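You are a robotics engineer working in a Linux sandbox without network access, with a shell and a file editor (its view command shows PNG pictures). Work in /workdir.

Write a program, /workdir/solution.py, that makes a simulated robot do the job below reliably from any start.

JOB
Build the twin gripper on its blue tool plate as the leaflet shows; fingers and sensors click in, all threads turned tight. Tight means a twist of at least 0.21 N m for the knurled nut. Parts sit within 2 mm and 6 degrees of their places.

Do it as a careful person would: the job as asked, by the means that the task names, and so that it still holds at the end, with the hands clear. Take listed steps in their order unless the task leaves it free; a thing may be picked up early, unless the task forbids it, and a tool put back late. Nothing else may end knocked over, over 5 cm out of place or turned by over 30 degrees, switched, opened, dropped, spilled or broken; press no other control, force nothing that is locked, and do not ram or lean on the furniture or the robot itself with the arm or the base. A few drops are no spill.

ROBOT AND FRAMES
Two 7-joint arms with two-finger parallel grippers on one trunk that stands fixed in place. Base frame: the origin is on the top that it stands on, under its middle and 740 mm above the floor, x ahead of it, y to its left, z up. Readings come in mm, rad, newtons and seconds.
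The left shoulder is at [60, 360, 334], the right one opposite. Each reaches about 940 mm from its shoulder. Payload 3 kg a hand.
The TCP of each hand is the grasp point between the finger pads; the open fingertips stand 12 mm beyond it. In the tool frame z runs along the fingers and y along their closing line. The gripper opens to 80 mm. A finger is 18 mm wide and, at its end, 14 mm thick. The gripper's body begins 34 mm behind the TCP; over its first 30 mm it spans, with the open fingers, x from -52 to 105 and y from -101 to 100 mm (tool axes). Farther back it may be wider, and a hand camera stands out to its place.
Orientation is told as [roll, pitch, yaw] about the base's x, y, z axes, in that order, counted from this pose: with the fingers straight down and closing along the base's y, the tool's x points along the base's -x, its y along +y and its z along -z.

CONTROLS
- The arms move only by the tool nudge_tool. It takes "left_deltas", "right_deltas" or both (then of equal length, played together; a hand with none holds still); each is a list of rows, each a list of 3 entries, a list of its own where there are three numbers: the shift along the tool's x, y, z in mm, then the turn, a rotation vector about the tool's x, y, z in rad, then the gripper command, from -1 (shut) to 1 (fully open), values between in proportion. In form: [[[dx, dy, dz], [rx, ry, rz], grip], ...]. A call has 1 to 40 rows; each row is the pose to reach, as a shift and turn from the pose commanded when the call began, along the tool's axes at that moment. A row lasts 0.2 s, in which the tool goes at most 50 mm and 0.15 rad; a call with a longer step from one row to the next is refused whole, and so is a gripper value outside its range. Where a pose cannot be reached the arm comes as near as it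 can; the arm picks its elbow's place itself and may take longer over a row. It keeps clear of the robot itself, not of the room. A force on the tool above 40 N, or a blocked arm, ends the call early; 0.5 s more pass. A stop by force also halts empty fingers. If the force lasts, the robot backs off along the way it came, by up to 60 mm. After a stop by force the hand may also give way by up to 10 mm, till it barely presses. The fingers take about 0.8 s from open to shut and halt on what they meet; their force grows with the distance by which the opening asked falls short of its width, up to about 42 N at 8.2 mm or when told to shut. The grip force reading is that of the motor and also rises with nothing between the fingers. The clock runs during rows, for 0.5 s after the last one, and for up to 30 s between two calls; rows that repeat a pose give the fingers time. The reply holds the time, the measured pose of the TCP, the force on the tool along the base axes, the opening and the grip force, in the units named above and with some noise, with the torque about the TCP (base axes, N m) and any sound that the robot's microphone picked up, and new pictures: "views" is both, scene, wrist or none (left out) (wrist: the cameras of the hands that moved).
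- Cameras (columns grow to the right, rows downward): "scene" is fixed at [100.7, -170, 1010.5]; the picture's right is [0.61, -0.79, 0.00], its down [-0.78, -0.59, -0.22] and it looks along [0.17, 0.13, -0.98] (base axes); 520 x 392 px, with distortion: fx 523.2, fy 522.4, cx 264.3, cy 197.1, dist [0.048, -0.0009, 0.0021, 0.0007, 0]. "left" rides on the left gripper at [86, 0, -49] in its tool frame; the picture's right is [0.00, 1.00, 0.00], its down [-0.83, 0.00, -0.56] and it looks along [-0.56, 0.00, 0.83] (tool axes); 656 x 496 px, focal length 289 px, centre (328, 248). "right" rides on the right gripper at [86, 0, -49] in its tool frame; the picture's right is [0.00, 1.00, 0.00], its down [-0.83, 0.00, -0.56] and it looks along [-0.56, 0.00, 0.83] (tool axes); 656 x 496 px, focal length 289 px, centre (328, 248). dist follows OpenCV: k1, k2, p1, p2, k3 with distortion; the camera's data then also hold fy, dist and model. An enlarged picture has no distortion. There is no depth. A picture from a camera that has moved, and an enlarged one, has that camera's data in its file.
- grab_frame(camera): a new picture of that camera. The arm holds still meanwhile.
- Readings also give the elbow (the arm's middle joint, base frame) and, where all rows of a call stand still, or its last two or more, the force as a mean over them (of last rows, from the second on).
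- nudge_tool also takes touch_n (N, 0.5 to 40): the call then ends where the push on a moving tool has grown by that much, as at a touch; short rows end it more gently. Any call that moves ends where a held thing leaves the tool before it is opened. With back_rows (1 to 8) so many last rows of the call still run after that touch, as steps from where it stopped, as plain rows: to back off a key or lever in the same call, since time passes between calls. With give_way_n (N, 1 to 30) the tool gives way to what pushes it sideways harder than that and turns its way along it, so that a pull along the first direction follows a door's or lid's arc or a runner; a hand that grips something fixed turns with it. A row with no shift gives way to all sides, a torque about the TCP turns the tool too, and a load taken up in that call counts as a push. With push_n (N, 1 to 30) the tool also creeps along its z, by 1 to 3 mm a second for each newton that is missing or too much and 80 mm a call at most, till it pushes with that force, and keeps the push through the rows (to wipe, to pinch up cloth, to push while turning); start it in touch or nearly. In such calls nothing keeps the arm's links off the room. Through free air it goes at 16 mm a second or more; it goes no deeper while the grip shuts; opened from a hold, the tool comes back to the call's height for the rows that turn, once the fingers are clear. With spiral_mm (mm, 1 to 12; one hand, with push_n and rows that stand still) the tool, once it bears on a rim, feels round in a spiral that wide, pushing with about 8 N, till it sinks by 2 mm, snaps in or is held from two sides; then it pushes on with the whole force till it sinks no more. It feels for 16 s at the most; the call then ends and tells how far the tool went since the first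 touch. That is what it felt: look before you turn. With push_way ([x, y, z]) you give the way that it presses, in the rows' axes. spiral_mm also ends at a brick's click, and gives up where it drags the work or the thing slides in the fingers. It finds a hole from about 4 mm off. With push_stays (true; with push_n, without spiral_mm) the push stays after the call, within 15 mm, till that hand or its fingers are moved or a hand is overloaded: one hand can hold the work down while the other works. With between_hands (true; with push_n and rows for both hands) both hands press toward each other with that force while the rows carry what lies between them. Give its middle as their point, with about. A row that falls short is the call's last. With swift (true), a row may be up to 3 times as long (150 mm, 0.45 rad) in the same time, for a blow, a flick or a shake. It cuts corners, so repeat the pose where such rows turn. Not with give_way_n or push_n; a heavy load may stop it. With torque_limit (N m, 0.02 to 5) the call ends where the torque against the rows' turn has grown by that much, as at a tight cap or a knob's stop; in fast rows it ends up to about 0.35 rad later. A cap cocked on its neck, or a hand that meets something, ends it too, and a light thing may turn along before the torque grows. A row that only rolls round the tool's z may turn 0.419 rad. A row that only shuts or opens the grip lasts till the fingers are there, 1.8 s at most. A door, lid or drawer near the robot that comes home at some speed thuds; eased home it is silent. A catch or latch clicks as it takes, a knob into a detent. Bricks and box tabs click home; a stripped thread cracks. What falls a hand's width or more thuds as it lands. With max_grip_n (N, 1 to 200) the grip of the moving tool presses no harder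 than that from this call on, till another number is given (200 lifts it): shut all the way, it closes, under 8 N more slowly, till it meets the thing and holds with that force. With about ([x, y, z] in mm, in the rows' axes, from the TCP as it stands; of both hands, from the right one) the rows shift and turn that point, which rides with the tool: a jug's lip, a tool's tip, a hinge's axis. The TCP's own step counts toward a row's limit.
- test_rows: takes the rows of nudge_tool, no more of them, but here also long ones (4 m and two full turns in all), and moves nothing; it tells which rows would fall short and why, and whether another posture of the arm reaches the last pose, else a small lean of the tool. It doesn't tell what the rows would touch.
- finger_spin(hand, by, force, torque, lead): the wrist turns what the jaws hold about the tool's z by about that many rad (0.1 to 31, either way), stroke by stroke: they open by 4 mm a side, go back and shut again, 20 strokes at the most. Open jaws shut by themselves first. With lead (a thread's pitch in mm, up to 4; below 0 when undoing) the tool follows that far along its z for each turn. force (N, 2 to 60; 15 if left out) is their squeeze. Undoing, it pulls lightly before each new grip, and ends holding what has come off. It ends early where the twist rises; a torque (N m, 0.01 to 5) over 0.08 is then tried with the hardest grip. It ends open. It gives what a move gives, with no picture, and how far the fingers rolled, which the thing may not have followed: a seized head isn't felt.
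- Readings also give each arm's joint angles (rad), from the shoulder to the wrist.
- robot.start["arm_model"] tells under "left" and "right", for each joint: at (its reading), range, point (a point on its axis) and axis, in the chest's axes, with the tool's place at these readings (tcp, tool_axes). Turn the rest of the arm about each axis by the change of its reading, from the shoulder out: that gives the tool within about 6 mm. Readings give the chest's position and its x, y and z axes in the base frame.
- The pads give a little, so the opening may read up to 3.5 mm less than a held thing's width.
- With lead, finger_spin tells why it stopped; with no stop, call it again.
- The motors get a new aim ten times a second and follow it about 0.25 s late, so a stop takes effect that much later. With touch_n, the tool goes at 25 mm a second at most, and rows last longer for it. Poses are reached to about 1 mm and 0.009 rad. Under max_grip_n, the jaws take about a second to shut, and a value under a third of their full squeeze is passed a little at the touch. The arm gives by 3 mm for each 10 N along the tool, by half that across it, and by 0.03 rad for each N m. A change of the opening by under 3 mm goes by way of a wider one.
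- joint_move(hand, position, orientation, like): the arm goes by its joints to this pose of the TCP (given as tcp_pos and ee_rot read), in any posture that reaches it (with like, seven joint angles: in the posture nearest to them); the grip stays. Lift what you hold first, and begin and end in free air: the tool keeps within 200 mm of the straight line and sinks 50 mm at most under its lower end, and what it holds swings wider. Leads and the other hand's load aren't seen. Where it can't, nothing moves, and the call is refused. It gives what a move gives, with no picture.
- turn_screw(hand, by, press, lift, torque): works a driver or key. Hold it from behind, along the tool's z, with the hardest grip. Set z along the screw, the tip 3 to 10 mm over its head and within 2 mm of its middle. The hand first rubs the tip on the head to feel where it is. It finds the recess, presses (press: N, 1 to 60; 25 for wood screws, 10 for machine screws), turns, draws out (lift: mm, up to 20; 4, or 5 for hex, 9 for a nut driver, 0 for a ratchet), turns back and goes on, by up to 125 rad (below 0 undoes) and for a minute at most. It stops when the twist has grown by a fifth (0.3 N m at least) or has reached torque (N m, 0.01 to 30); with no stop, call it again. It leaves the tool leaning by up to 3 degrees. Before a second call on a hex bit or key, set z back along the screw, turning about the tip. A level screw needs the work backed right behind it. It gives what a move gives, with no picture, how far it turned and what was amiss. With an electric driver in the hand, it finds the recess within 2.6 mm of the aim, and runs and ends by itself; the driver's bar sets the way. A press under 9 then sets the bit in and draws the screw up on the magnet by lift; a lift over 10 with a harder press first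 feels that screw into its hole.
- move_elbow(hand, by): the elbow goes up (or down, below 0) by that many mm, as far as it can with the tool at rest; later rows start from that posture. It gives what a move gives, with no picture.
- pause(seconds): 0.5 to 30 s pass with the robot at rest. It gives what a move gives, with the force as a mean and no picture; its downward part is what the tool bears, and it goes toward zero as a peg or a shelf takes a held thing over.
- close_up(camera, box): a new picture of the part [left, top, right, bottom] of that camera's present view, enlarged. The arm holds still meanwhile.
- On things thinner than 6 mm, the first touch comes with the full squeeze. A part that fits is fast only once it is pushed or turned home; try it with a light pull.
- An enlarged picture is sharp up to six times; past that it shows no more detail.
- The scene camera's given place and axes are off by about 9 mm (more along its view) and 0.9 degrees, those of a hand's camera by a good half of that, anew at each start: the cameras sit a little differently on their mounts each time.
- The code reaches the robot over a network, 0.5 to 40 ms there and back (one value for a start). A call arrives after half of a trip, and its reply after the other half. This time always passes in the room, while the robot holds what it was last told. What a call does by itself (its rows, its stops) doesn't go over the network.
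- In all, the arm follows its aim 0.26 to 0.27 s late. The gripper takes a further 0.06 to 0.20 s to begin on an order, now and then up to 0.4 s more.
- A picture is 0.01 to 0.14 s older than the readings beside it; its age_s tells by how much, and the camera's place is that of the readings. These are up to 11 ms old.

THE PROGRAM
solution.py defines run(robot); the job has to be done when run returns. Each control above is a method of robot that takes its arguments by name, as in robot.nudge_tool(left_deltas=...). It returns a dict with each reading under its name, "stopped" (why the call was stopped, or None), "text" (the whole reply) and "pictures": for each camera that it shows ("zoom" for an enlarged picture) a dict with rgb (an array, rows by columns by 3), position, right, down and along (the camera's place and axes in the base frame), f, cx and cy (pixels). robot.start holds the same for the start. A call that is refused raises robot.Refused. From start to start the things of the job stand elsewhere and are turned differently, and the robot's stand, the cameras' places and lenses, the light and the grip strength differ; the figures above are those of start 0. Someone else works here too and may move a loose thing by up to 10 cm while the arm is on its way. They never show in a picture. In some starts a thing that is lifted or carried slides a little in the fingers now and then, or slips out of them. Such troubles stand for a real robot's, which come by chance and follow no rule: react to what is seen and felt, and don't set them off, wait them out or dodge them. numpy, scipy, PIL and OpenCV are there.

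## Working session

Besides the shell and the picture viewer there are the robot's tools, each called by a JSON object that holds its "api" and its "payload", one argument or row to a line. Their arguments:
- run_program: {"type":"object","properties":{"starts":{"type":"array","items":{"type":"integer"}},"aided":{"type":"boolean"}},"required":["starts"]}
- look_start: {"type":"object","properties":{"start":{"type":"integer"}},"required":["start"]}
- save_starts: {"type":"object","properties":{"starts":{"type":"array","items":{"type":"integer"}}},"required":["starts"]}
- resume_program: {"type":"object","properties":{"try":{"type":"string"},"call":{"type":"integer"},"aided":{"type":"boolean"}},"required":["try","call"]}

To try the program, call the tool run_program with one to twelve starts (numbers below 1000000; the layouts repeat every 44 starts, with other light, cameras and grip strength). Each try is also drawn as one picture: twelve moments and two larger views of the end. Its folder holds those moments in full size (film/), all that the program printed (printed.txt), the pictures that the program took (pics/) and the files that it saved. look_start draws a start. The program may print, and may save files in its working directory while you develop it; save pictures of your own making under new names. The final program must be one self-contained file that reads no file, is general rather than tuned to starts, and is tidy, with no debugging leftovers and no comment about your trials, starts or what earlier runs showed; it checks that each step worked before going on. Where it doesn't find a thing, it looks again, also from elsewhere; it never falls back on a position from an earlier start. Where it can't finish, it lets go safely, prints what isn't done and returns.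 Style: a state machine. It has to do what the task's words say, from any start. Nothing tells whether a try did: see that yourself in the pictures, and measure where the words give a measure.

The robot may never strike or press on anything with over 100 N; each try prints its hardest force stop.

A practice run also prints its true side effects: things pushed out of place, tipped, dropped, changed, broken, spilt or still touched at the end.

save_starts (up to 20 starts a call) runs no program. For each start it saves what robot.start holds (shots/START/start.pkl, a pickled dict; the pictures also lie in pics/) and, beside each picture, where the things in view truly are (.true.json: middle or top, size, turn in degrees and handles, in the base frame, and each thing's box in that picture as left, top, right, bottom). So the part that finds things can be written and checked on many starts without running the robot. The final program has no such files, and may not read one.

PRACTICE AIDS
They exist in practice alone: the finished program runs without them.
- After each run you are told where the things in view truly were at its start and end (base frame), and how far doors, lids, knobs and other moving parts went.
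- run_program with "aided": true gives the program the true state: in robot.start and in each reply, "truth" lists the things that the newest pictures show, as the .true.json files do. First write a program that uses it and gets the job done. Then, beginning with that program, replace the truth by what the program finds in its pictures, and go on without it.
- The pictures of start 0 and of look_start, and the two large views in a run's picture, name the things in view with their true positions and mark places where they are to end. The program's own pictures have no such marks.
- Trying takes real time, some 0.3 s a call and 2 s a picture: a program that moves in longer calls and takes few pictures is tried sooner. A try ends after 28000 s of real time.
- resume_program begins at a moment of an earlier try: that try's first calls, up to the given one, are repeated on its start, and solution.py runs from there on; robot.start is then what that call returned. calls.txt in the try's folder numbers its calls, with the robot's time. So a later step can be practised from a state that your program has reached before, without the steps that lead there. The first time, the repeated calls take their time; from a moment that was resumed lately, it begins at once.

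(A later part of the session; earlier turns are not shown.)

{"api": "run_program", "payload": {
  "starts": [143,147,149,150,155,157,163,166,168,169,171],
  "aided": true
}}

```text
start 143: the program ran to its end; ended at 90 s after 48 calls; force stops 0; side effects: none; picture: runs/029_start143/film.png
truly, at the start (base frame, mm): tool plate middle [350.0, -43.0, 14.0], turned -91.0 degrees; centring bush middle [304.0, 271.0, 10.0], turned -17.0 degrees; gripper body middle [340.0, 177.0, 29.0], turned 13.0 degrees; centring bush middle [251.0, -180.0, 10.0], turned 102.0 degrees; gripper body middle [474.0, 260.0, 29.0], turned 124.0 degrees; knurled nut middle [164.0, 282.0, 8.0], turned 172.0 degrees; vee finger middle [387.0, -205.0, 27.0], turned 131.0 degrees; flat finger middle [518.0, -341.0, 27.0], turned -24.0 degrees; sleeve sensor middle [143.0, -102.0, 29.0], turned -134.0 degrees; knurled nut middle [252.0, 178.0, 8.0], turned 139.0 degrees; vee finger middle [209.0, -6.0, 27.0], turned 117.0 degrees; flat finger middle [447.0, -160.0, 27.0], turned -87.0 degrees; sleeve sensor middle [159.0, -181.0, 29.0], turned 128.0 degrees; leaflet middle [603.0, -74.0, 133.0], turned -88.0 degrees
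truly, at the end (base frame, mm): tool plate middle [350.0, -43.0, 14.0], turned -91.0 degrees; centring bush middle [304.0, 271.0, 10.0], turned -17.0 degrees; gripper body middle [340.0, 177.0, 29.0], turned 13.0 degrees; centring bush middle [251.0, -180.0, 10.0], turned 102.0 degrees; gripper body middle [474.0, 260.0, 29.0], turned 124.0 degrees; knurled nut middle [164.0, 282.0, 8.0], turned 172.0 degrees; vee finger middle [387.0, -205.0, 27.0], turned 131.0 degrees; flat finger middle [518.0, -341.0, 27.0], turned -24.0 degrees; sleeve sensor middle [143.0, -102.0, 29.0], turned -134.0 degrees; knurled nut middle [252.0, 178.0, 8.0], turned 139.0 degrees; vee finger middle [209.0, -6.0, 27.0], turned 117.0 degrees; flat finger middle [447.0, -160.0, 27.0], turned -87.0 degrees; sleeve sensor middle [159.0, -181.0, 29.0], turned 128.0 degrees; copper sleeve middle [337.0, 385.0, 39.0], turned 90.0 degrees; aluminium sleeve middle [293.0, 385.0, 39.0], turned 90.0 degrees; aluminium sleeve middle [337.0, 425.0, 39.0], turned 90.0 degrees
filled 0 moves 0 troubles 0 real=90 cpu=21

start 147: the program ran to its end; ended at 115 s after 59 calls; force stops 0; side effects: none; picture: runs/029_start147/film.png
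truly, at the start (base frame, mm): tool plate middle [309.0, 22.0, 14.0], turned 178.0 degrees; centring bush middle [273.0, -100.0, 10.0], turned 39.0 degrees; gripper body middle [391.0, 208.0, 29.0], turned 144.0 degrees; centring bush middle [221.0, -164.0, 10.0], turned -135.0 degrees; gripper body middle [121.0, 117.0, 29.0], turned -93.0 degrees; knurled nut middle [246.0, 143.0, 8.0], turned -105.0 degrees; vee finger middle [429.0, 110.0, 27.0], turned -107.0 degrees; flat finger middle [368.0, -204.0, 27.0], turned -18.0 degrees; sleeve sensor middle [171.0, -329.0, 29.0], turned 178.0 degrees; knurled nut middle [364.0, 296.0, 8.0], turned 149.0 degrees; vee finger middle [230.0, -127.0, 27.0], turned 50.0 degrees; flat finger middle [178.0, -274.0, 27.0], turned 10.0 degrees; sleeve sensor middle [109.0, -156.0, 29.0], turned -140.0 degrees; leaflet middle [611.0, -43.0, 133.0], turned -92.0 degrees; copper sleeve middle [337.0, 385.0, 39.0], turned 90.0 degrees; aluminium sleeve middle [337.0, 425.0, 39.0], turned 90.0 degrees
truly, at the end (base frame, mm): tool plate middle [309.0, 22.0, 14.0], turned 178.0 degrees; centring bush middle [273.0, -100.0, 10.0], turned 39.0 degrees; gripper body middle [391.0, 208.0, 29.0], turned 144.0 degrees; centring bush middle [221.0, -164.0, 10.0], turned -135.0 degrees; gripper body middle [121.0, 117.0, 29.0], turned -93.0 degrees; knurled nut middle [246.0, 143.0, 8.0], turned -105.0 degrees; vee finger middle [429.0, 110.0, 27.0], turned -107.0 degrees; flat finger middle [368.0, -204.0, 27.0], turned -18.0 degrees; sleeve sensor middle [171.0, -329.0, 29.0], turned 178.0 degrees; knurled nut middle [364.0, 296.0, 8.0], turned 149.0 degrees; vee finger middle [230.0, -127.0, 27.0], turned 50.0 degrees; flat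 finger middle [178.0, -274.0, 27.0], turned 10.0 degrees; sleeve sensor middle [109.0, -156.0, 29.0], turned -140.0 degrees; leaflet middle [611.0, -43.0, 133.0], turned -92.0 degrees
filled 0 moves 0 troubles 0 real=186 cpu=46

start 149: the program ran to its end; ended at 94 s after 48 calls; force stops 0; side effects: none; picture: runs/029_start149/film.png
truly, at the start (base frame, mm): tool plate middle [369.0, -63.0, 14.0], turned 9.0 degrees; centring bush middle [244.0, 6.0, 10.0], turned -78.0 degrees; gripper body middle [431.0, 160.0, 29.0], turned 4.0 degrees; centring bush middle [481.0, 197.0, 10.0], turned -32.0 degrees; gripper body middle [338.0, 202.0, 29.0], turned -156.0 degrees; knurled nut middle [211.0, -188.0, 8.0], turned 12.0 degrees; vee finger middle [342.0, -382.0, 27.0], turned -73.0 degrees; flat finger middle [393.0, -176.0, 27.0], turned -78.0 degrees; sleeve sensor middle [272.0, -390.0, 29.0], turned -43.0 degrees; knurled nut middle [311.0, 82.0, 8.0], turned -42.0 degrees; vee finger middle [536.0, -296.0, 27.0], turned 17.0 degrees; flat finger middle [177.0, -380.0, 27.0], turned 101.0 degrees; sleeve sensor middle [419.0, -320.0, 29.0], turned -124.0 degrees; leaflet middle [611.0, 8.0, 133.0], turned -90.0 degrees
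truly, at the end (base frame, mm): tool plate middle [369.0, -63.0, 14.0], turned 9.0 degrees; centring bush middle [244.0, 6.0, 10.0], turned -78.0 degrees; gripper body middle [431.0, 160.0, 29.0], turned 4.0 degrees; centring bush middle [481.0, 197.0, 10.0], turned -32.0 degrees; gripper body middle [338.0, 202.0, 29.0], turned -156.0 degrees; knurled nut middle [211.0, -188.0, 8.0], turned 12.0 degrees; vee finger middle [342.0, -382.0, 27.0], turned -73.0 degrees; flat finger middle [393.0, -176.0, 27.0], turned -78.0 degrees; sleeve sensor middle [272.0, -390.0, 29.0], turned -43.0 degrees; knurled nut middle [311.0, 82.0, 8.0], turned -42.0 degrees; vee finger middle [536.0, -296.0, 27.0], turned 17.0 degrees; flat finger middle [177.0, -380.0, 27.0], turned 101.0 degrees; sleeve sensor middle [419.0, -320.0, 29.0], turned -124.0 degrees; copper sleeve middle [337.0, 385.0, 39.0], turned 90.0 degrees; aluminium sleeve middle [293.0, 385.0, 39.0], turned 90.0 degrees; leaflet middle [611.0, 8.0, 133.0], turned -90.0 degrees
filled 0 moves 0 troubles 0 real=105 cpu=23

start 150: the program ran to its end; ended at 58 s after 42 calls; force stops 0; side effects: none; picture: runs/029_start150/film.png
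truly, at the start (base frame, mm): tool plate middle [324.0, -43.0, 14.0], turned -86.0 degrees; centring bush middle [312.0, -163.0, 10.0], turned -150.0 degrees; gripper body middle [176.0, -71.0, 29.0], turned 107.0 degrees; centring bush middle [446.0, -24.0, 10.0], turned 67.0 degrees; gripper body middle [262.0, 238.0, 29.0], turned -27.0 degrees; knurled nut middle [302.0, 336.0, 8.0], turned -86.0 degrees; vee finger middle [181.0, -289.0, 27.0], turned -88.0 degrees; flat finger middle [476.0, -116.0, 27.0], turned 21.0 degrees; sleeve sensor middle [105.0, -231.0, 29.0], turned -146.0 degrees; knurled nut middle [206.0, 72.0, 8.0], turned -78.0 degrees; vee finger middle [252.0, -171.0, 27.0], turned 179.0 degrees; flat finger middle [362.0, -196.0, 27.0], turned -87.0 degrees; sleeve sensor middle [365.0, -294.0, 29.0], turned -172.0 degrees; leaflet middle [613.0, -50.0, 133.0], turned -91.0 degrees
truly, at the end (base frame, mm): tool plate middle [324.0, -43.0, 14.0], turned -86.0 degrees; centring bush middle [312.0, -163.0, 10.0], turned -150.0 degrees; gripper body middle [176.0, -71.0, 29.0], turned 107.0 degrees; centring bush middle [446.0, -24.0, 10.0], turned 67.0 degrees; gripper body middle [262.0, 238.0, 29.0], turned -27.0 degrees; knurled nut middle [302.0, 336.0, 8.0], turned -86.0 degrees; vee finger middle [181.0, -289.0, 27.0], turned -88.0 degrees; flat finger middle [476.0, -116.0, 27.0], turned 21.0 degrees; sleeve sensor middle [105.0, -231.0, 29.0], turned -146.0 degrees; knurled nut middle [206.0, 72.0, 8.0], turned -78.0 degrees; vee finger middle [252.0, -171.0, 27.0], turned 179.0 degrees; flat finger middle [362.0, -196.0, 27.0], turned -87.0 degrees; sleeve sensor middle [365.0, -294.0, 29.0], turned -172.0 degrees; leaflet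 middle [613.0, -50.0, 133.0], turned -91.0 degrees
filled 0 moves 0 troubles 0 real=96 cpu=21

start 155: the program ran to its end; ended at 57 s after 41 calls; force stops 0; side effects: none; picture: runs/029_start155/film.png
truly, at the start (base frame, mm): tool plate middle [305.0, -113.0, 14.0], turned 82.0 degrees; centring bush middle [155.0, -131.0, 10.0], turned 171.0 degrees; gripper body middle [149.0, -47.0, 29.0], turned 20.0 degrees; centring bush middle [409.0, 156.0, 10.0], turned 47.0 degrees; gripper body middle [300.0, 175.0, 29.0], turned 93.0 degrees; knurled nut middle [266.0, 63.0, 8.0], turned -73.0 degrees; vee finger middle [452.0, -249.0, 27.0], turned 98.0 degrees; flat finger middle [201.0, -420.0, 27.0], turned -57.0 degrees; sleeve sensor middle [386.0, -274.0, 29.0], turned -60.0 degrees; knurled nut middle [425.0, -62.0, 8.0], turned 114.0 degrees; vee finger middle [426.0, -360.0, 27.0], turned -126.0 degrees; flat finger middle [471.0, -70.0, 27.0], turned 123.0 degrees; sleeve sensor middle [478.0, -381.0, 29.0], turned 180.0 degrees; leaflet middle [605.0, -140.0, 133.0], turned -88.0 degrees
truly, at the end (base frame, mm): tool plate middle [305.0, -113.0, 14.0], turned 82.0 degrees; centring bush middle [155.0, -131.0, 10.0], turned 171.0 degrees; gripper body middle [149.0, -47.0, 29.0], turned 20.0 degrees; centring bush middle [409.0, 156.0, 10.0], turned 47.0 degrees; gripper body middle [300.0, 175.0, 29.0], turned 93.0 degrees; knurled nut middle [266.0, 63.0, 8.0], turned -73.0 degrees; vee finger middle [452.0, -249.0, 27.0], turned 98.0 degrees; flat finger middle [201.0, -420.0, 27.0], turned -57.0 degrees; sleeve sensor middle [386.0, -274.0, 29.0], turned -60.0 degrees; knurled nut middle [425.0, -62.0,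 8.0], turned 114.0 degrees; vee finger middle [426.0, -360.0, 27.0], turned -126.0 degrees; flat finger middle [471.0, -70.0, 27.0], turned 123.0 degrees; leaflet middle [605.0, -140.0, 133.0], turned -88.0 degrees
filled 0 moves 0 troubles 0 real=126 cpu=22

start 157: the program ran to its end; ended at 97 s after 48 calls; force stops 0; side effects: none; picture: runs/029_start157/film.png
truly, at the start (base frame, mm): tool plate middle [361.0, -40.0, 14.0], turned 180.0 degrees; centring bush middle [307.0, 74.0, 10.0], turned 166.0 degrees; gripper body middle [143.0, -84.0, 29.0], turned -121.0 degrees; centring bush middle [423.0, -229.0, 10.0], turned 10.0 degrees; gripper body middle [183.0, 44.0, 29.0], turned -83.0 degrees; knurled nut middle [250.0, 128.0, 8.0], turned 32.0 degrees; vee finger middle [164.0, -226.0, 27.0], turned 7.0 degrees; flat finger middle [160.0, -444.0, 27.0], turned -106.0 degrees; sleeve sensor middle [232.0, -483.0, 29.0], turned -170.0 degrees; knurled nut middle [303.0, -262.0, 8.0], turned -97.0 degrees; vee finger middle [230.0, -178.0, 27.0], turned -32.0 degrees; flat finger middle [349.0, -241.0, 27.0], turned -161.0 degrees; sleeve sensor middle [444.0, -183.0, 29.0], turned -118.0 degrees; leaflet middle [603.0, -139.0, 133.0], turned -87.0 degrees; copper sleeve middle [337.0, 285.0, 39.0], turned 90.0 degrees; aluminium sleeve middle [293.0, 285.0, 39.0], turned 90.0 degrees
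truly, at the end (base frame, mm): tool plate middle [361.0, -40.0, 14.0], turned 180.0 degrees; centring bush middle [307.0, 74.0, 10.0], turned 166.0 degrees; gripper body middle [143.0, -84.0, 29.0], turned -121.0 degrees; centring bush middle [423.0, -229.0, 10.0], turned 10.0 degrees; gripper body middle [183.0, 44.0, 29.0], turned -83.0 degrees; knurled nut middle [250.0, 128.0, 8.0], turned 32.0 degrees; vee finger middle [164.0, -226.0, 27.0], turned 7.0 degrees; knurled nut middle [303.0, -262.0, 8.0], turned -97.0 degrees; vee finger middle [230.0, -178.0, 27.0], turned -32.0 degrees; flat finger middle [349.0, -241.0, 27.0], turned -161.0 degrees; sleeve sensor middle [444.0, -183.0, 29.0], turned -118.0 degrees; leaflet middle [603.0, -139.0, 133.0], turned -87.0 degrees
filled 0 moves 0 troubles 0 real=172 cpu=29

start 163: the program ran to its end; ended at 59 s after 43 calls; force stops 0; side effects: none; picture: runs/029_start163/film.png
truly, at the start (base frame, mm): tool plate middle [240.0, -38.0, 14.0], turned 9.0 degrees; centring bush middle [411.0, -16.0, 10.0], turned 114.0 degrees; gripper body middle [408.0, -104.0, 29.0], turned -26.0 degrees; centring bush middle [161.0, 248.0, 10.0], turned 88.0 degrees; gripper body middle [184.0, 116.0, 29.0], turned 95.0 degrees; knurled nut middle [418.0, 86.0, 8.0], turned -84.0 degrees; vee finger middle [396.0, 31.0, 27.0], turned 53.0 degrees; flat finger middle [233.0, -170.0, 27.0], turned 105.0 degrees; sleeve sensor middle [469.0, -197.0, 29.0], turned 32.0 degrees; knurled nut middle [323.0, 202.0, 8.0], turned 152.0 degrees; vee finger middle [479.0, -125.0, 27.0], turned -130.0 degrees; flat finger middle [386.0, -292.0, 27.0], turned 2.0 degrees; sleeve sensor middle [149.0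, -209.0, 29.0], turned -179.0 degrees; leaflet middle [624.0, -60.0, 133.0], turned -90.0 degrees; copper sleeve middle [337.0, 385.0, 39.0], turned 90.0 degrees; aluminium sleeve middle [337.0, 425.0, 39.0], turned 90.0 degrees
truly, at the end (base frame, mm): tool plate middle [240.0, -38.0, 14.0], turned 9.0 degrees; centring bush middle [411.0, -16.0, 10.0], turned 114.0 degrees; gripper body middle [408.0, -104.0, 29.0], turned -26.0 degrees; centring bush middle [161.0, 248.0, 10.0], turned 88.0 degrees; gripper body middle [184.0, 116.0, 29.0], turned 95.0 degrees; knurled nut middle [418.0, 86.0, 8.0], turned -84.0 degrees; vee finger middle [396.0, 31.0, 27.0], turned 53.0 degrees; flat finger middle [233.0, -170.0, 27.0], turned 105.0 degrees; sleeve sensor middle [469.0, -197.0, 29.0], turned 32.0 degrees; knurled nut middle [323.0, 202.0, 8.0], turned 152.0 degrees; vee finger middle [479.0, -125.0, 27.0], turned -130.0 degrees; flat finger middle [386.0, -292.0, 27.0], turned 2.0 degrees; sleeve sensor middle [149.0, -209.0, 29.0], turned -179.0 degrees; aluminium sleeve middle [293.0, 385.0, 39.0], turned 90.0 degrees; copper sleeve middle [337.0, 385.0, 39.0], turned 90.0 degrees; leaflet middle [624.0, -60.0, 133.0], turned -90.0 degrees
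filled 0 moves 0 troubles 0 real=81 cpu=21

start 166: the program ran to its end; ended at 111 s after 53 calls; force stops 0; side effects: none; picture: runs/029_start166/film.png
truly, at the start (base frame, mm): tool plate middle [190.0, -54.0, 14.0], turned -154.0 degrees; centring bush middle [357.0, -31.0, 10.0], turned 96.0 degrees; gripper body middle [430.0, 90.0, 29.0], turned 62.0 degrees; centring bush middle [314.0, 199.0, 10.0], turned 112.0 degrees; gripper body middle [473.0, 274.0, 29.0], turned 113.0 degrees; knurled nut middle [362.0, -81.0, 8.0], turned 74.0 degrees; vee finger middle [441.0, -177.0, 27.0], turned -143.0 degrees; flat finger middle [312.0, -179.0, 27.0], turned -174.0 degrees; sleeve sensor middle [407.0, -230.0, 29.0], turned 126.0 degrees; knurled nut middle [339.0, 12.0, 8.0], turned -72.0 degrees; vee finger middle [348.0, -132.0, 27.0], turned -71.0 degrees; flat finger middle [370.0, -177.0, 27.0], turned -26.0 degrees; sleeve sensor middle [113.0, -229.0, 29.0], turned 82.0 degrees; leaflet middle [613.0, -41.0, 133.0], turned -89.0 degrees; copper sleeve middle [337.0, 385.0, 39.0], turned 90.0 degrees; aluminium sleeve middle [293.0, 385.0, 39.0], turned 90.0 degrees
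truly, at the end (base frame, mm): tool plate middle [190.0, -54.0, 14.0], turned -154.0 degrees; centring bush middle [357.0, -31.0, 10.0], turned 96.0 degrees; gripper body middle [430.0, 90.0, 29.0], turned 62.0 degrees; centring bush middle [314.0, 199.0, 10.0], turned 112.0 degrees; gripper body middle [473.0, 274.0, 29.0], turned 113.0 degrees; knurled nut middle [362.0, -81.0, 8.0], turned 74.0 degrees; vee finger middle [441.0, -177.0, 27.0], turned -143.0 degrees; flat finger middle [312.0, -179.0, 27.0], turned -174.0 degrees; sleeve sensor middle [407.0, -230.0, 29.0], turned 126.0 degrees; knurled nut middle [339.0, 12.0, 8.0], turned -72.0 degrees; vee finger middle [348.0, -132.0, 27.0], turned -71.0 degrees; flat finger middle [370.0, -177.0, 27.0], turned -26.0 degrees; sleeve sensor middle [113.0, -229.0, 29.0], turned 82.0 degrees; guide bridge middle [440.0, 630.0, 19.0], turned -90.0 degrees; leaflet middle [613.0, -41.0, 133.0], turned -89.0 degrees; aluminium sleeve middle [337.0, 425.0, 39.0], turned 90.0 degrees
filled 0 moves 0 troubles 0 real=176 cpu=35

start 168: the program ran to its end; ended at 55 s after 42 calls; force stops 0; side effects: none; picture: runs/029_start168/film.png
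truly, at the start (base frame, mm): tool plate middle [369.0, -74.0, 14.0], turned -178.0 degrees; gripper body middle [345.0, 98.0, 29.0], turned 136.0 degrees; gripper body middle [139.0, 146.0, 29.0], turned -158.0 degrees; knurled nut middle [139.0, -51.0, 8.0], turned 109.0 degrees; vee finger middle [420.0, -184.0, 27.0], turned 108.0 degrees; flat finger middle [163.0, -94.0, 27.0], turned 78.0 degrees; sleeve sensor middle [95.0, -104.0, 29.0], turned -97.0 degrees; knurled nut middle [320.0, 177.0, 8.0], turned -154.0 degrees; vee finger middle [203.0, -148.0, 27.0], turned -79.0 degrees; flat finger middle [242.0, -305.0, 27.0], turned 81.0 degrees; sleeve sensor middle [260.0, -420.0, 29.0], turned -40.0 degrees; leaflet middle [573.0, -56.0, 133.0], turned -90.0 degrees
truly, at the end (base frame, mm): tool plate middle [369.0, -74.0, 14.0], turned -178.0 degrees; centring bush middle [216.0, -38.0, 10.0], turned -55.0 degrees; gripper body middle [345.0, 98.0, 29.0], turned 136.0 degrees; centring bush middle [289.0, 24.0, 10.0], turned 71.0 degrees; gripper body middle [139.0, 146.0, 29.0], turned -158.0 degrees; knurled nut middle [139.0, -51.0, 8.0], turned 109.0 degrees; vee finger middle [420.0, -184.0, 27.0], turned 108.0 degrees; flat finger middle [163.0, -94.0, 27.0], turned 78.0 degrees; sleeve sensor middle [95.0, -104.0, 29.0], turned -97.0 degrees; knurled nut middle [320.0, 177.0, 8.0], turned -154.0 degrees; vee finger middle [203.0, -148.0, 27.0], turned -79.0 degrees; flat finger middle [242.0, -305.0, 27.0], turned 81.0 degrees; sleeve sensor middle [260.0, -420.0, 29.0], turned -40.0 degrees; leaflet middle [573.0, -56.0, 133.0], turned -90.0 degrees
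filled 0 moves 0 troubles 0 real=78 cpu=22

start 169: the program ran to its end; ended at 117 s after 59 calls; force stops 0; side effects: none; picture: runs/029_start169/film.png
truly, at the start (base frame, mm): tool plate middle [402.0, -64.0, 14.0], turned 93.0 degrees; centring bush middle [462.0, -207.0, 10.0], turned -161.0 degrees; gripper body middle [193.0, -105.0, 29.0], turned 176.0 degrees; centring bush middle [288.0, -281.0, 10.0], turned 124.0 degrees; gripper body middle [362.0, 130.0, 29.0], turned -38.0 degrees; knurled nut middle [188.0, 104.0, 8.0], turned -82.0 degrees; vee finger middle [461.0, -333.0, 27.0], turned 108.0 degrees; sleeve sensor middle [146.0, -229.0, 29.0], turned -151.0 degrees; knurled nut middle [263.0, -90.0, 8.0], turned 106.0 degrees; vee finger middle [360.0, -292.0, 27.0], turned 118.0 degrees; flat finger middle [71.0, -114.0, 27.0], turned -170.0 degrees; sleeve sensor middle [377.0, -394.0, 29.0], turned 116.0 degrees; leaflet middle [613.0, -202.0, 133.0], turned -89.0 degrees
truly, at the end (base frame, mm): tool plate middle [402.0, -64.0, 14.0], turned 93.0 degrees; centring bush middle [462.0, -207.0, 10.0], turned -161.0 degrees; gripper body middle [193.0, -105.0, 29.0], turned 176.0 degrees; centring bush middle [288.0, -281.0, 10.0], turned 124.0 degrees; gripper body middle [362.0, 130.0, 29.0], turned -38.0 degrees; knurled nut middle [188.0, 104.0, 8.0], turned -82.0 degrees; vee finger middle [461.0, -333.0, 27.0], turned 108.0 degrees; flat finger middle [113.0, -505.0, 27.0], turned -100.0 degrees; sleeve sensor middle [146.0, -229.0, 29.0], turned -151.0 degrees; knurled nut middle [263.0, -90.0, 8.0], turned 106.0 degrees; vee finger middle [360.0, -292.0, 27.0], turned 118.0 degrees; flat finger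 middle [71.0, -114.0, 27.0], turned -170.0 degrees; sleeve sensor middle [377.0, -394.0, 29.0], turned 116.0 degrees; guide bridge middle [440.0, 530.0, 19.0], turned -90.0 degrees; leaflet middle [623.0, 530.0, 133.0], turned -90.0 degrees
filled 0 moves 0 troubles 0 real=167 cpu=43

start 171: the program ran to its end; ended at 58 s after 44 calls; force stops 0; side effects: none; picture: runs/029_start171/film.png
truly, at the start (base frame, mm): tool plate middle [210.0, -48.0, 14.0], turned -75.0 degrees; centring bush middle [344.0, -177.0, 10.0], turned 172.0 degrees; gripper body middle [424.0, -38.0, 29.0], turned 40.0 degrees; centring bush middle [366.0, 86.0, 10.0], turned 84.0 degrees; gripper body middle [131.0, 140.0, 29.0], turned -81.0 degrees; knurled nut middle [378.0, 169.0, 8.0], turned 96.0 degrees; vee finger middle [396.0, -134.0, 27.0], turned 67.0 degrees; flat finger middle [193.0, -315.0, 27.0], turned 114.0 degrees; sleeve sensor middle [365.0, -419.0, 29.0], turned -122.0 degrees; knurled nut middle [438.0, 198.0, 8.0], turned -174.0 degrees; vee finger middle [349.0, -132.0, 27.0], turned -175.0 degrees; flat finger middle [455.0, 106.0, 27.0], turned 145.0 degrees; sleeve sensor middle [487.0, -164.0, 29.0], turned -169.0 degrees; leaflet middle [619.0, -15.0, 133.0], turned -89.0 degrees; copper sleeve middle [337.0, 385.0, 39.0], turned 90.0 degrees; aluminium sleeve middle [337.0, 425.0, 39.0], turned 90.0 degrees
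truly, at the end (base frame, mm): tool plate middle [210.0, -48.0, 14.0], turned -75.0 degrees; centring bush middle [344.0, -177.0, 10.0], turned 172.0 degrees; gripper body middle [424.0, -38.0, 29.0], turned 40.0 degrees; gripper body middle [131.0, 140.0, 29.0], turned -81.0 degrees; knurled nut middle [378.0, 169.0, 8.0], turned 96.0 degrees; vee finger middle [396.0, -134.0, 27.0], turned 67.0 degrees; flat finger middle [193.0, -315.0, 27.0], turned 114.0 degrees; sleeve sensor middle [365.0, -419.0, 29.0], turned -122.0 degrees; knurled nut middle [438.0, 198.0, 8.0], turned -174.0 degrees; vee finger middle [349.0, -132.0, 27.0], turned -175.0 degrees; sleeve sensor middle [487.0, -164.0, 29.0], turned -169.0 degrees; leaflet middle [619.0, -15.0, 133.0], turned -89.0 degrees; aluminium sleeve middle [293.0, 385.0, 39.0], turned 90.0 degrees; copper sleeve middle [337.0, 385.0, 39.0], turned 90.0 degrees; copper sleeve middle [293.0, 425.0, 39.0], turned 90.0 degrees
filled 0 moves 0 troubles 0 real=81 cpu=20
```

```bash
cd /workdir/tmp; for s in 143 147 149 150 155 157 163 166 168 169 171; do cp ../runs/029_start$s/scene.pkl scenes/$((s%44)).pkl; echo $s $((s%44)) $(grep -c stock ../runs/029_start$s/log.txt) $(grep stock ../runs/029_start$s/log.txt | tail -1 | cut -c10-) $(grep '!!' ../runs/029_start$s/log.txt); done; cp ../runs/026_start9/scene.pkl scenes/9.pkl; (timeout 560 python sim.py 11 15 17 18 23 25 > s1.txt 2>&1 & timeout 560 python sim.py 31 34 36 37 39 42 > s2.txt 2>&1; wait); cat s1.txt s2.txt | cut -c1-420
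```

```text
143 11 3 plate0.91 nut0.89 nut0.88 sensor0.85 sensor0.83 vee0.82 body0.82 body0.80 vee0.80 bush0.79 flat0.79 flat0.77 bush0.89 stand0.92 stand0.91 missing []
147 15 5 plate0.94 nut0.90 nut0.89 body0.84 sensor0.84 body0.82 flat0.81 flat0.80 sensor0.78 bush0.76 bush0.94 vee0.87 vee0.88 stand0.90 stand0.91 missing []
149 17 3 plate0.91 nut0.90 nut0.87 vee0.83 sensor0.83 sensor0.83 body0.83 flat0.83 vee0.82 body0.81 bush0.79 flat0.77 bush0.93 stand0.92 stand0.92 missing []
150 18 2 plate0.95 nut0.92 nut0.89 sensor0.87 vee0.86 sensor0.86 bush0.85 body0.85 body0.84 bush0.84 flat0.83 vee0.82 flat0.81 stand0.92 stand0.90 missing []
155 23 2 plate0.91 nut0.89 nut0.88 sensor0.85 sensor0.84 body0.84 vee0.83 bush0.83 body0.83 vee0.81 flat0.81 flat0.81 bush0.74 stand0.93 stand0.92 missing []
157 25 3 plate0.91 nut0.90 nut0.88 body0.83 vee0.83 sensor0.82 body0.82 vee0.81 bush0.79 flat0.79 bush0.79 flat0.77 sensor0.87 stand0.92 stand0.92 missing []
163 31 2 plate0.93 nut0.91 nut0.90 sensor0.86 body0.84 sensor0.82 flat0.82 vee0.81 body0.80 flat0.79 bush0.78 vee0.78 bush0.75 stand0.92 stand0.90 missing []
166 34 3 plate0.94 nut0.90 nut0.87 bush0.86 body0.86 sensor0.84 sensor0.84 vee0.83 vee0.83 bush0.83 body0.82 flat0.81 flat0.94 stand0.91 stand0.92 missing []
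168 36 2 plate0.94 nut0.92 nut0.84 sensor0.84 vee0.83 bush0.83 flat0.82 vee0.82 body0.82 body0.80 bush0.80 sensor0.80 flat0.78 stand0.91 stand0.86 missing []
169 37 4 plate0.89 nut0.89 nut0.88 sensor0.84 body0.83 body0.83 sensor0.82 bush0.82 vee0.80 vee0.80 bush0.77 flat0.89 flat0.82 stand0.90 stand0.89 missing []
171 39 2 plate0.93 nut0.89 nut0.87 sensor0.85 vee0.83 body0.83 body0.82 bush0.82 vee0.82 bush0.81 flat0.81 sensor0.80 flat0.80 stand0.92 stand0.92 missing []
11 31s/5s/6s rbus:62/42|21 lbus:43/42|221 rbod:88/96|331 rbod:90/95|11 rnut:100/36s60|11 rnut>setL30:27/53|12 lnut:99/36s60|222 lsen:75/63|12 lsen:20/63|12 lvee:95/91|11 lvee:77/100|11 lfla>stand:58/100|11 lfla:91/32|11 rfla>standL30:37/100|321 lfla:91/20|122
15 23s/3s/6s lbus:58/42|21 lbus:44/42|11 rbod:88/96|221 lbod:14/84|222 rnut:99/36s60|231 rnut:96/36s60|11 lsenL30:61/63|222 lsen>setL38:19/90|12 rsen:100/63|222 lvee:99/91|221 lfla:78/100|11 lvee:66/45|11 lflaL15:29/45|11
17 20s/2s/5s rbus:70/42|21 lbus:31/42|221 lbod:97/84|11 rbod:97/84|221 lnut:100/36s60|321 lnut:97/36s60|11 lsen:93/63|12 lsen:34/63|23 rfla:99/91|211 rvee:66/100|21 lveeL15:77/28|221 lfla>standL38:12/100|21 lfla:91/32|11
18 22s/2s/4s lbus:57/42|21 lbus:41/42|11 rbod:88/96|321 rbodL15:53/83|11 rnut:84/36s60|11 rnut>setL15:65/100|12 rnut:100/28s60|11 lsen:100/63|231 lsenL30:62/63|12 lfla:79/100|11 lvee:78/100|11 lfla:64/18|11 lvee>standL30:28/100|11 lvee:91/45|12
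23 27s/3s/6s lbus:70/42|21 lbus:40/42|22 rbod:88/96|221 lbodL30:50/84|221 rnut:99/36s60|221 lnut:76/36s60|121 lsen:100/63|12 rsen:87/61|212 rvee:59/100|11 rveeL30:72/80|11 lfla>standL30:37/100|132 lfla:74/32|12 rfla>standL60:19/66|211 lfla:74/32|132
25 23s/3s/6s lbus:65/42|21 lbus:58/42|11 rbod:73/96|221 lbod:40/84|232 rnut:100/36s60|221 lnut:45/36s60|321 rsen:82/63|211 rsenL30:48/61|12 lfla:98/91|221 lvee:78/100|11 lvee:43/45|22 rfla>standL60:11/84|211 lfla:71/32|131
31 28s/6s/5s rbus:59/42|21 rbus>setL22:71/100|12 lbus:70/42|221 rbod:98/84|231 rbod:26/68|22 rnut:100/36s60|11 lnut:64/40s60|222 lsen:82/63|12 lsen:75/32|12 lvee:99/91|11 lfla:94/63|12 lfla:82/32|21 lvee>standL23:40/100|11 lvee:91/32|12
34 57s/28s/5s rbus:70/40|21 lbusL15:31/43|221 lbod:88/96|11 DRAG[40. -3.] lbod:87/75|12 rnut:72/36s60|321 lnut:62/23s45|222 lsen:100/63|21 lsenL30:61/63|12 rvee:99/91|211 lfla:68/40|121 lfla:61/32|11 lvee:85/11|12
36 26s/4s/6s lbus:69/42|21 lbus:58/42|11 lbod:89/96|11 lbod:14/84|13 rnut:100/36s60|221 DRAG[-22.  -1.] rnut:33/32s60|221 lsenL30:61/63|322 rsenL30:44/44|211 lvee:66/100|221 lfla:53/100|11 lflaL30:50/32|12 lvee>standL38:21/100|22 lvee:83/32|11
37 24s/3s/7s rbus:44/42|21 lbus:41/42|121 lbod:88/96|11 lbod:80/95|12 lnut:97/36s60|11 rnut:90/36s60|221 rsen:52/63|12 lsen:32/63|121 lvee:79/100|11 rvee:59/100|211 rfla>standL52:18/93|21 lfla:91/45|121 rfla>standL60:12/100|212 lfla:73/32|132
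39 19s/2s/5s lbus:69/42|21 lbus:58/42|11 lbod:89/96|11 rbod:36/50|232 lnut:97/33s60|221 rnut:95/21s60|222 rsen:82/63|21 rsen:43/49|11 lvee:98/91|221 lvee:80/95|11 rfla:80/45|221 lfla>standL30:37/100|231 lfla:91/43|11
42 39s/14s/6s lbus:58/42|21 lbus>setL23:62/100|22 lbus:70/42|11 rbod:85/96|321 rbod:66/95|12 lnut:90/36s60|221 rnut:44/36s60|221 lsen:98/63|221 lsen:45/63|12 lfla:58/100|11 lflaL30:45/100|22 lvee>standL30:47/100|12 lvee:74/32|11 lvee>setL90:47/87|12 rvee>standL68:22/63|222 lvee:71/32|222
```

```bash
cd /workdir; diff <(cat tmp/src028/*.py) <(cat src/*.py) | head -70; ps aux | grep -c "sim.py"
```

```text
442c442,445
<         """For each patch in view, how well it has its paint. Bare metal mirrors the mat unless it faces up."""
---
>         """For each patch in view, how well it has its paint.
> 
>         Metal mirrors the ground unless it faces up: bare metal tells nothing then, and brass looks dark on the plate.
>         """
445,447c448,452
<         paints = patches[:, 6].astype(int)
<         keep = ((paints > PAINTS.index('dark')) | (normals[:, 2] > 0.6)) & self.sees(points + 0.5 * normals, others)
<         return sample(self.paints, self.project(points[keep]))[np.arange(keep.sum()), paints[keep]] / 255
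---
>         paints, facing_up = patches[:, 6].astype(int), normals[:, 2] > 0.6
>         matches = sample(self.paints, self.project(points)) / 255
>         darkened = (paints == PAINTS.index('brass')) & ~facing_up & (carry(pose, [kind.middle])[0, 2] > 11)
>         support = np.maximum(matches[np.arange(len(paints)), paints], darkened * matches[:, PAINTS.index('dark')])
>         return support[((paints > PAINTS.index('dark')) | facing_up) & self.sees(points + 0.5 * normals, others)]
1213c1218
<         for finds, least in ((self.plain_finds, PLAIN), (self.odd_finds, FOUND - 0.05)):
---
>         for finds, least in ((self.plain_finds, PLAIN), (self.finds_on_plate, PLAIN), (self.odd_finds, FOUND - 0.05)):
1220,1222c1225,1228
<     def plain_finds(self, kind, volume):
<         """What looks like such a part lying flat on the table, or a little raised if that fits clearly better."""
<         for guess in [guess for rest in kind.rests for guess in volume.candidates(kind, rest, 4) if self.has_room(guess)]:
---
>     def plain_finds(self, kind, volume, level=0.0):
>         """What looks like such a part lying flat at a level, or a little raised if that fits clearly better."""
>         guesses = [guess for rest in kind.rests for guess in volume.candidates(kind, shift(z=level) @ rest, 4)]
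>         for guess in filter(self.has_room, guesses):
1226a1233,1237
> 
>     def finds_on_plate(self, kind, volume):
>         middle, to_plate = self.plate.pose[:2, 3], inverse(self.plate.pose)
>         return [thing for thing in self.plain_finds(kind, Volume(volume.views, middle - 110, middle + 110), 12)
>                 if PLATE.holds(carry(to_plate, [thing.middle * (1, 1, 0)]), 1)[0]]
1
```

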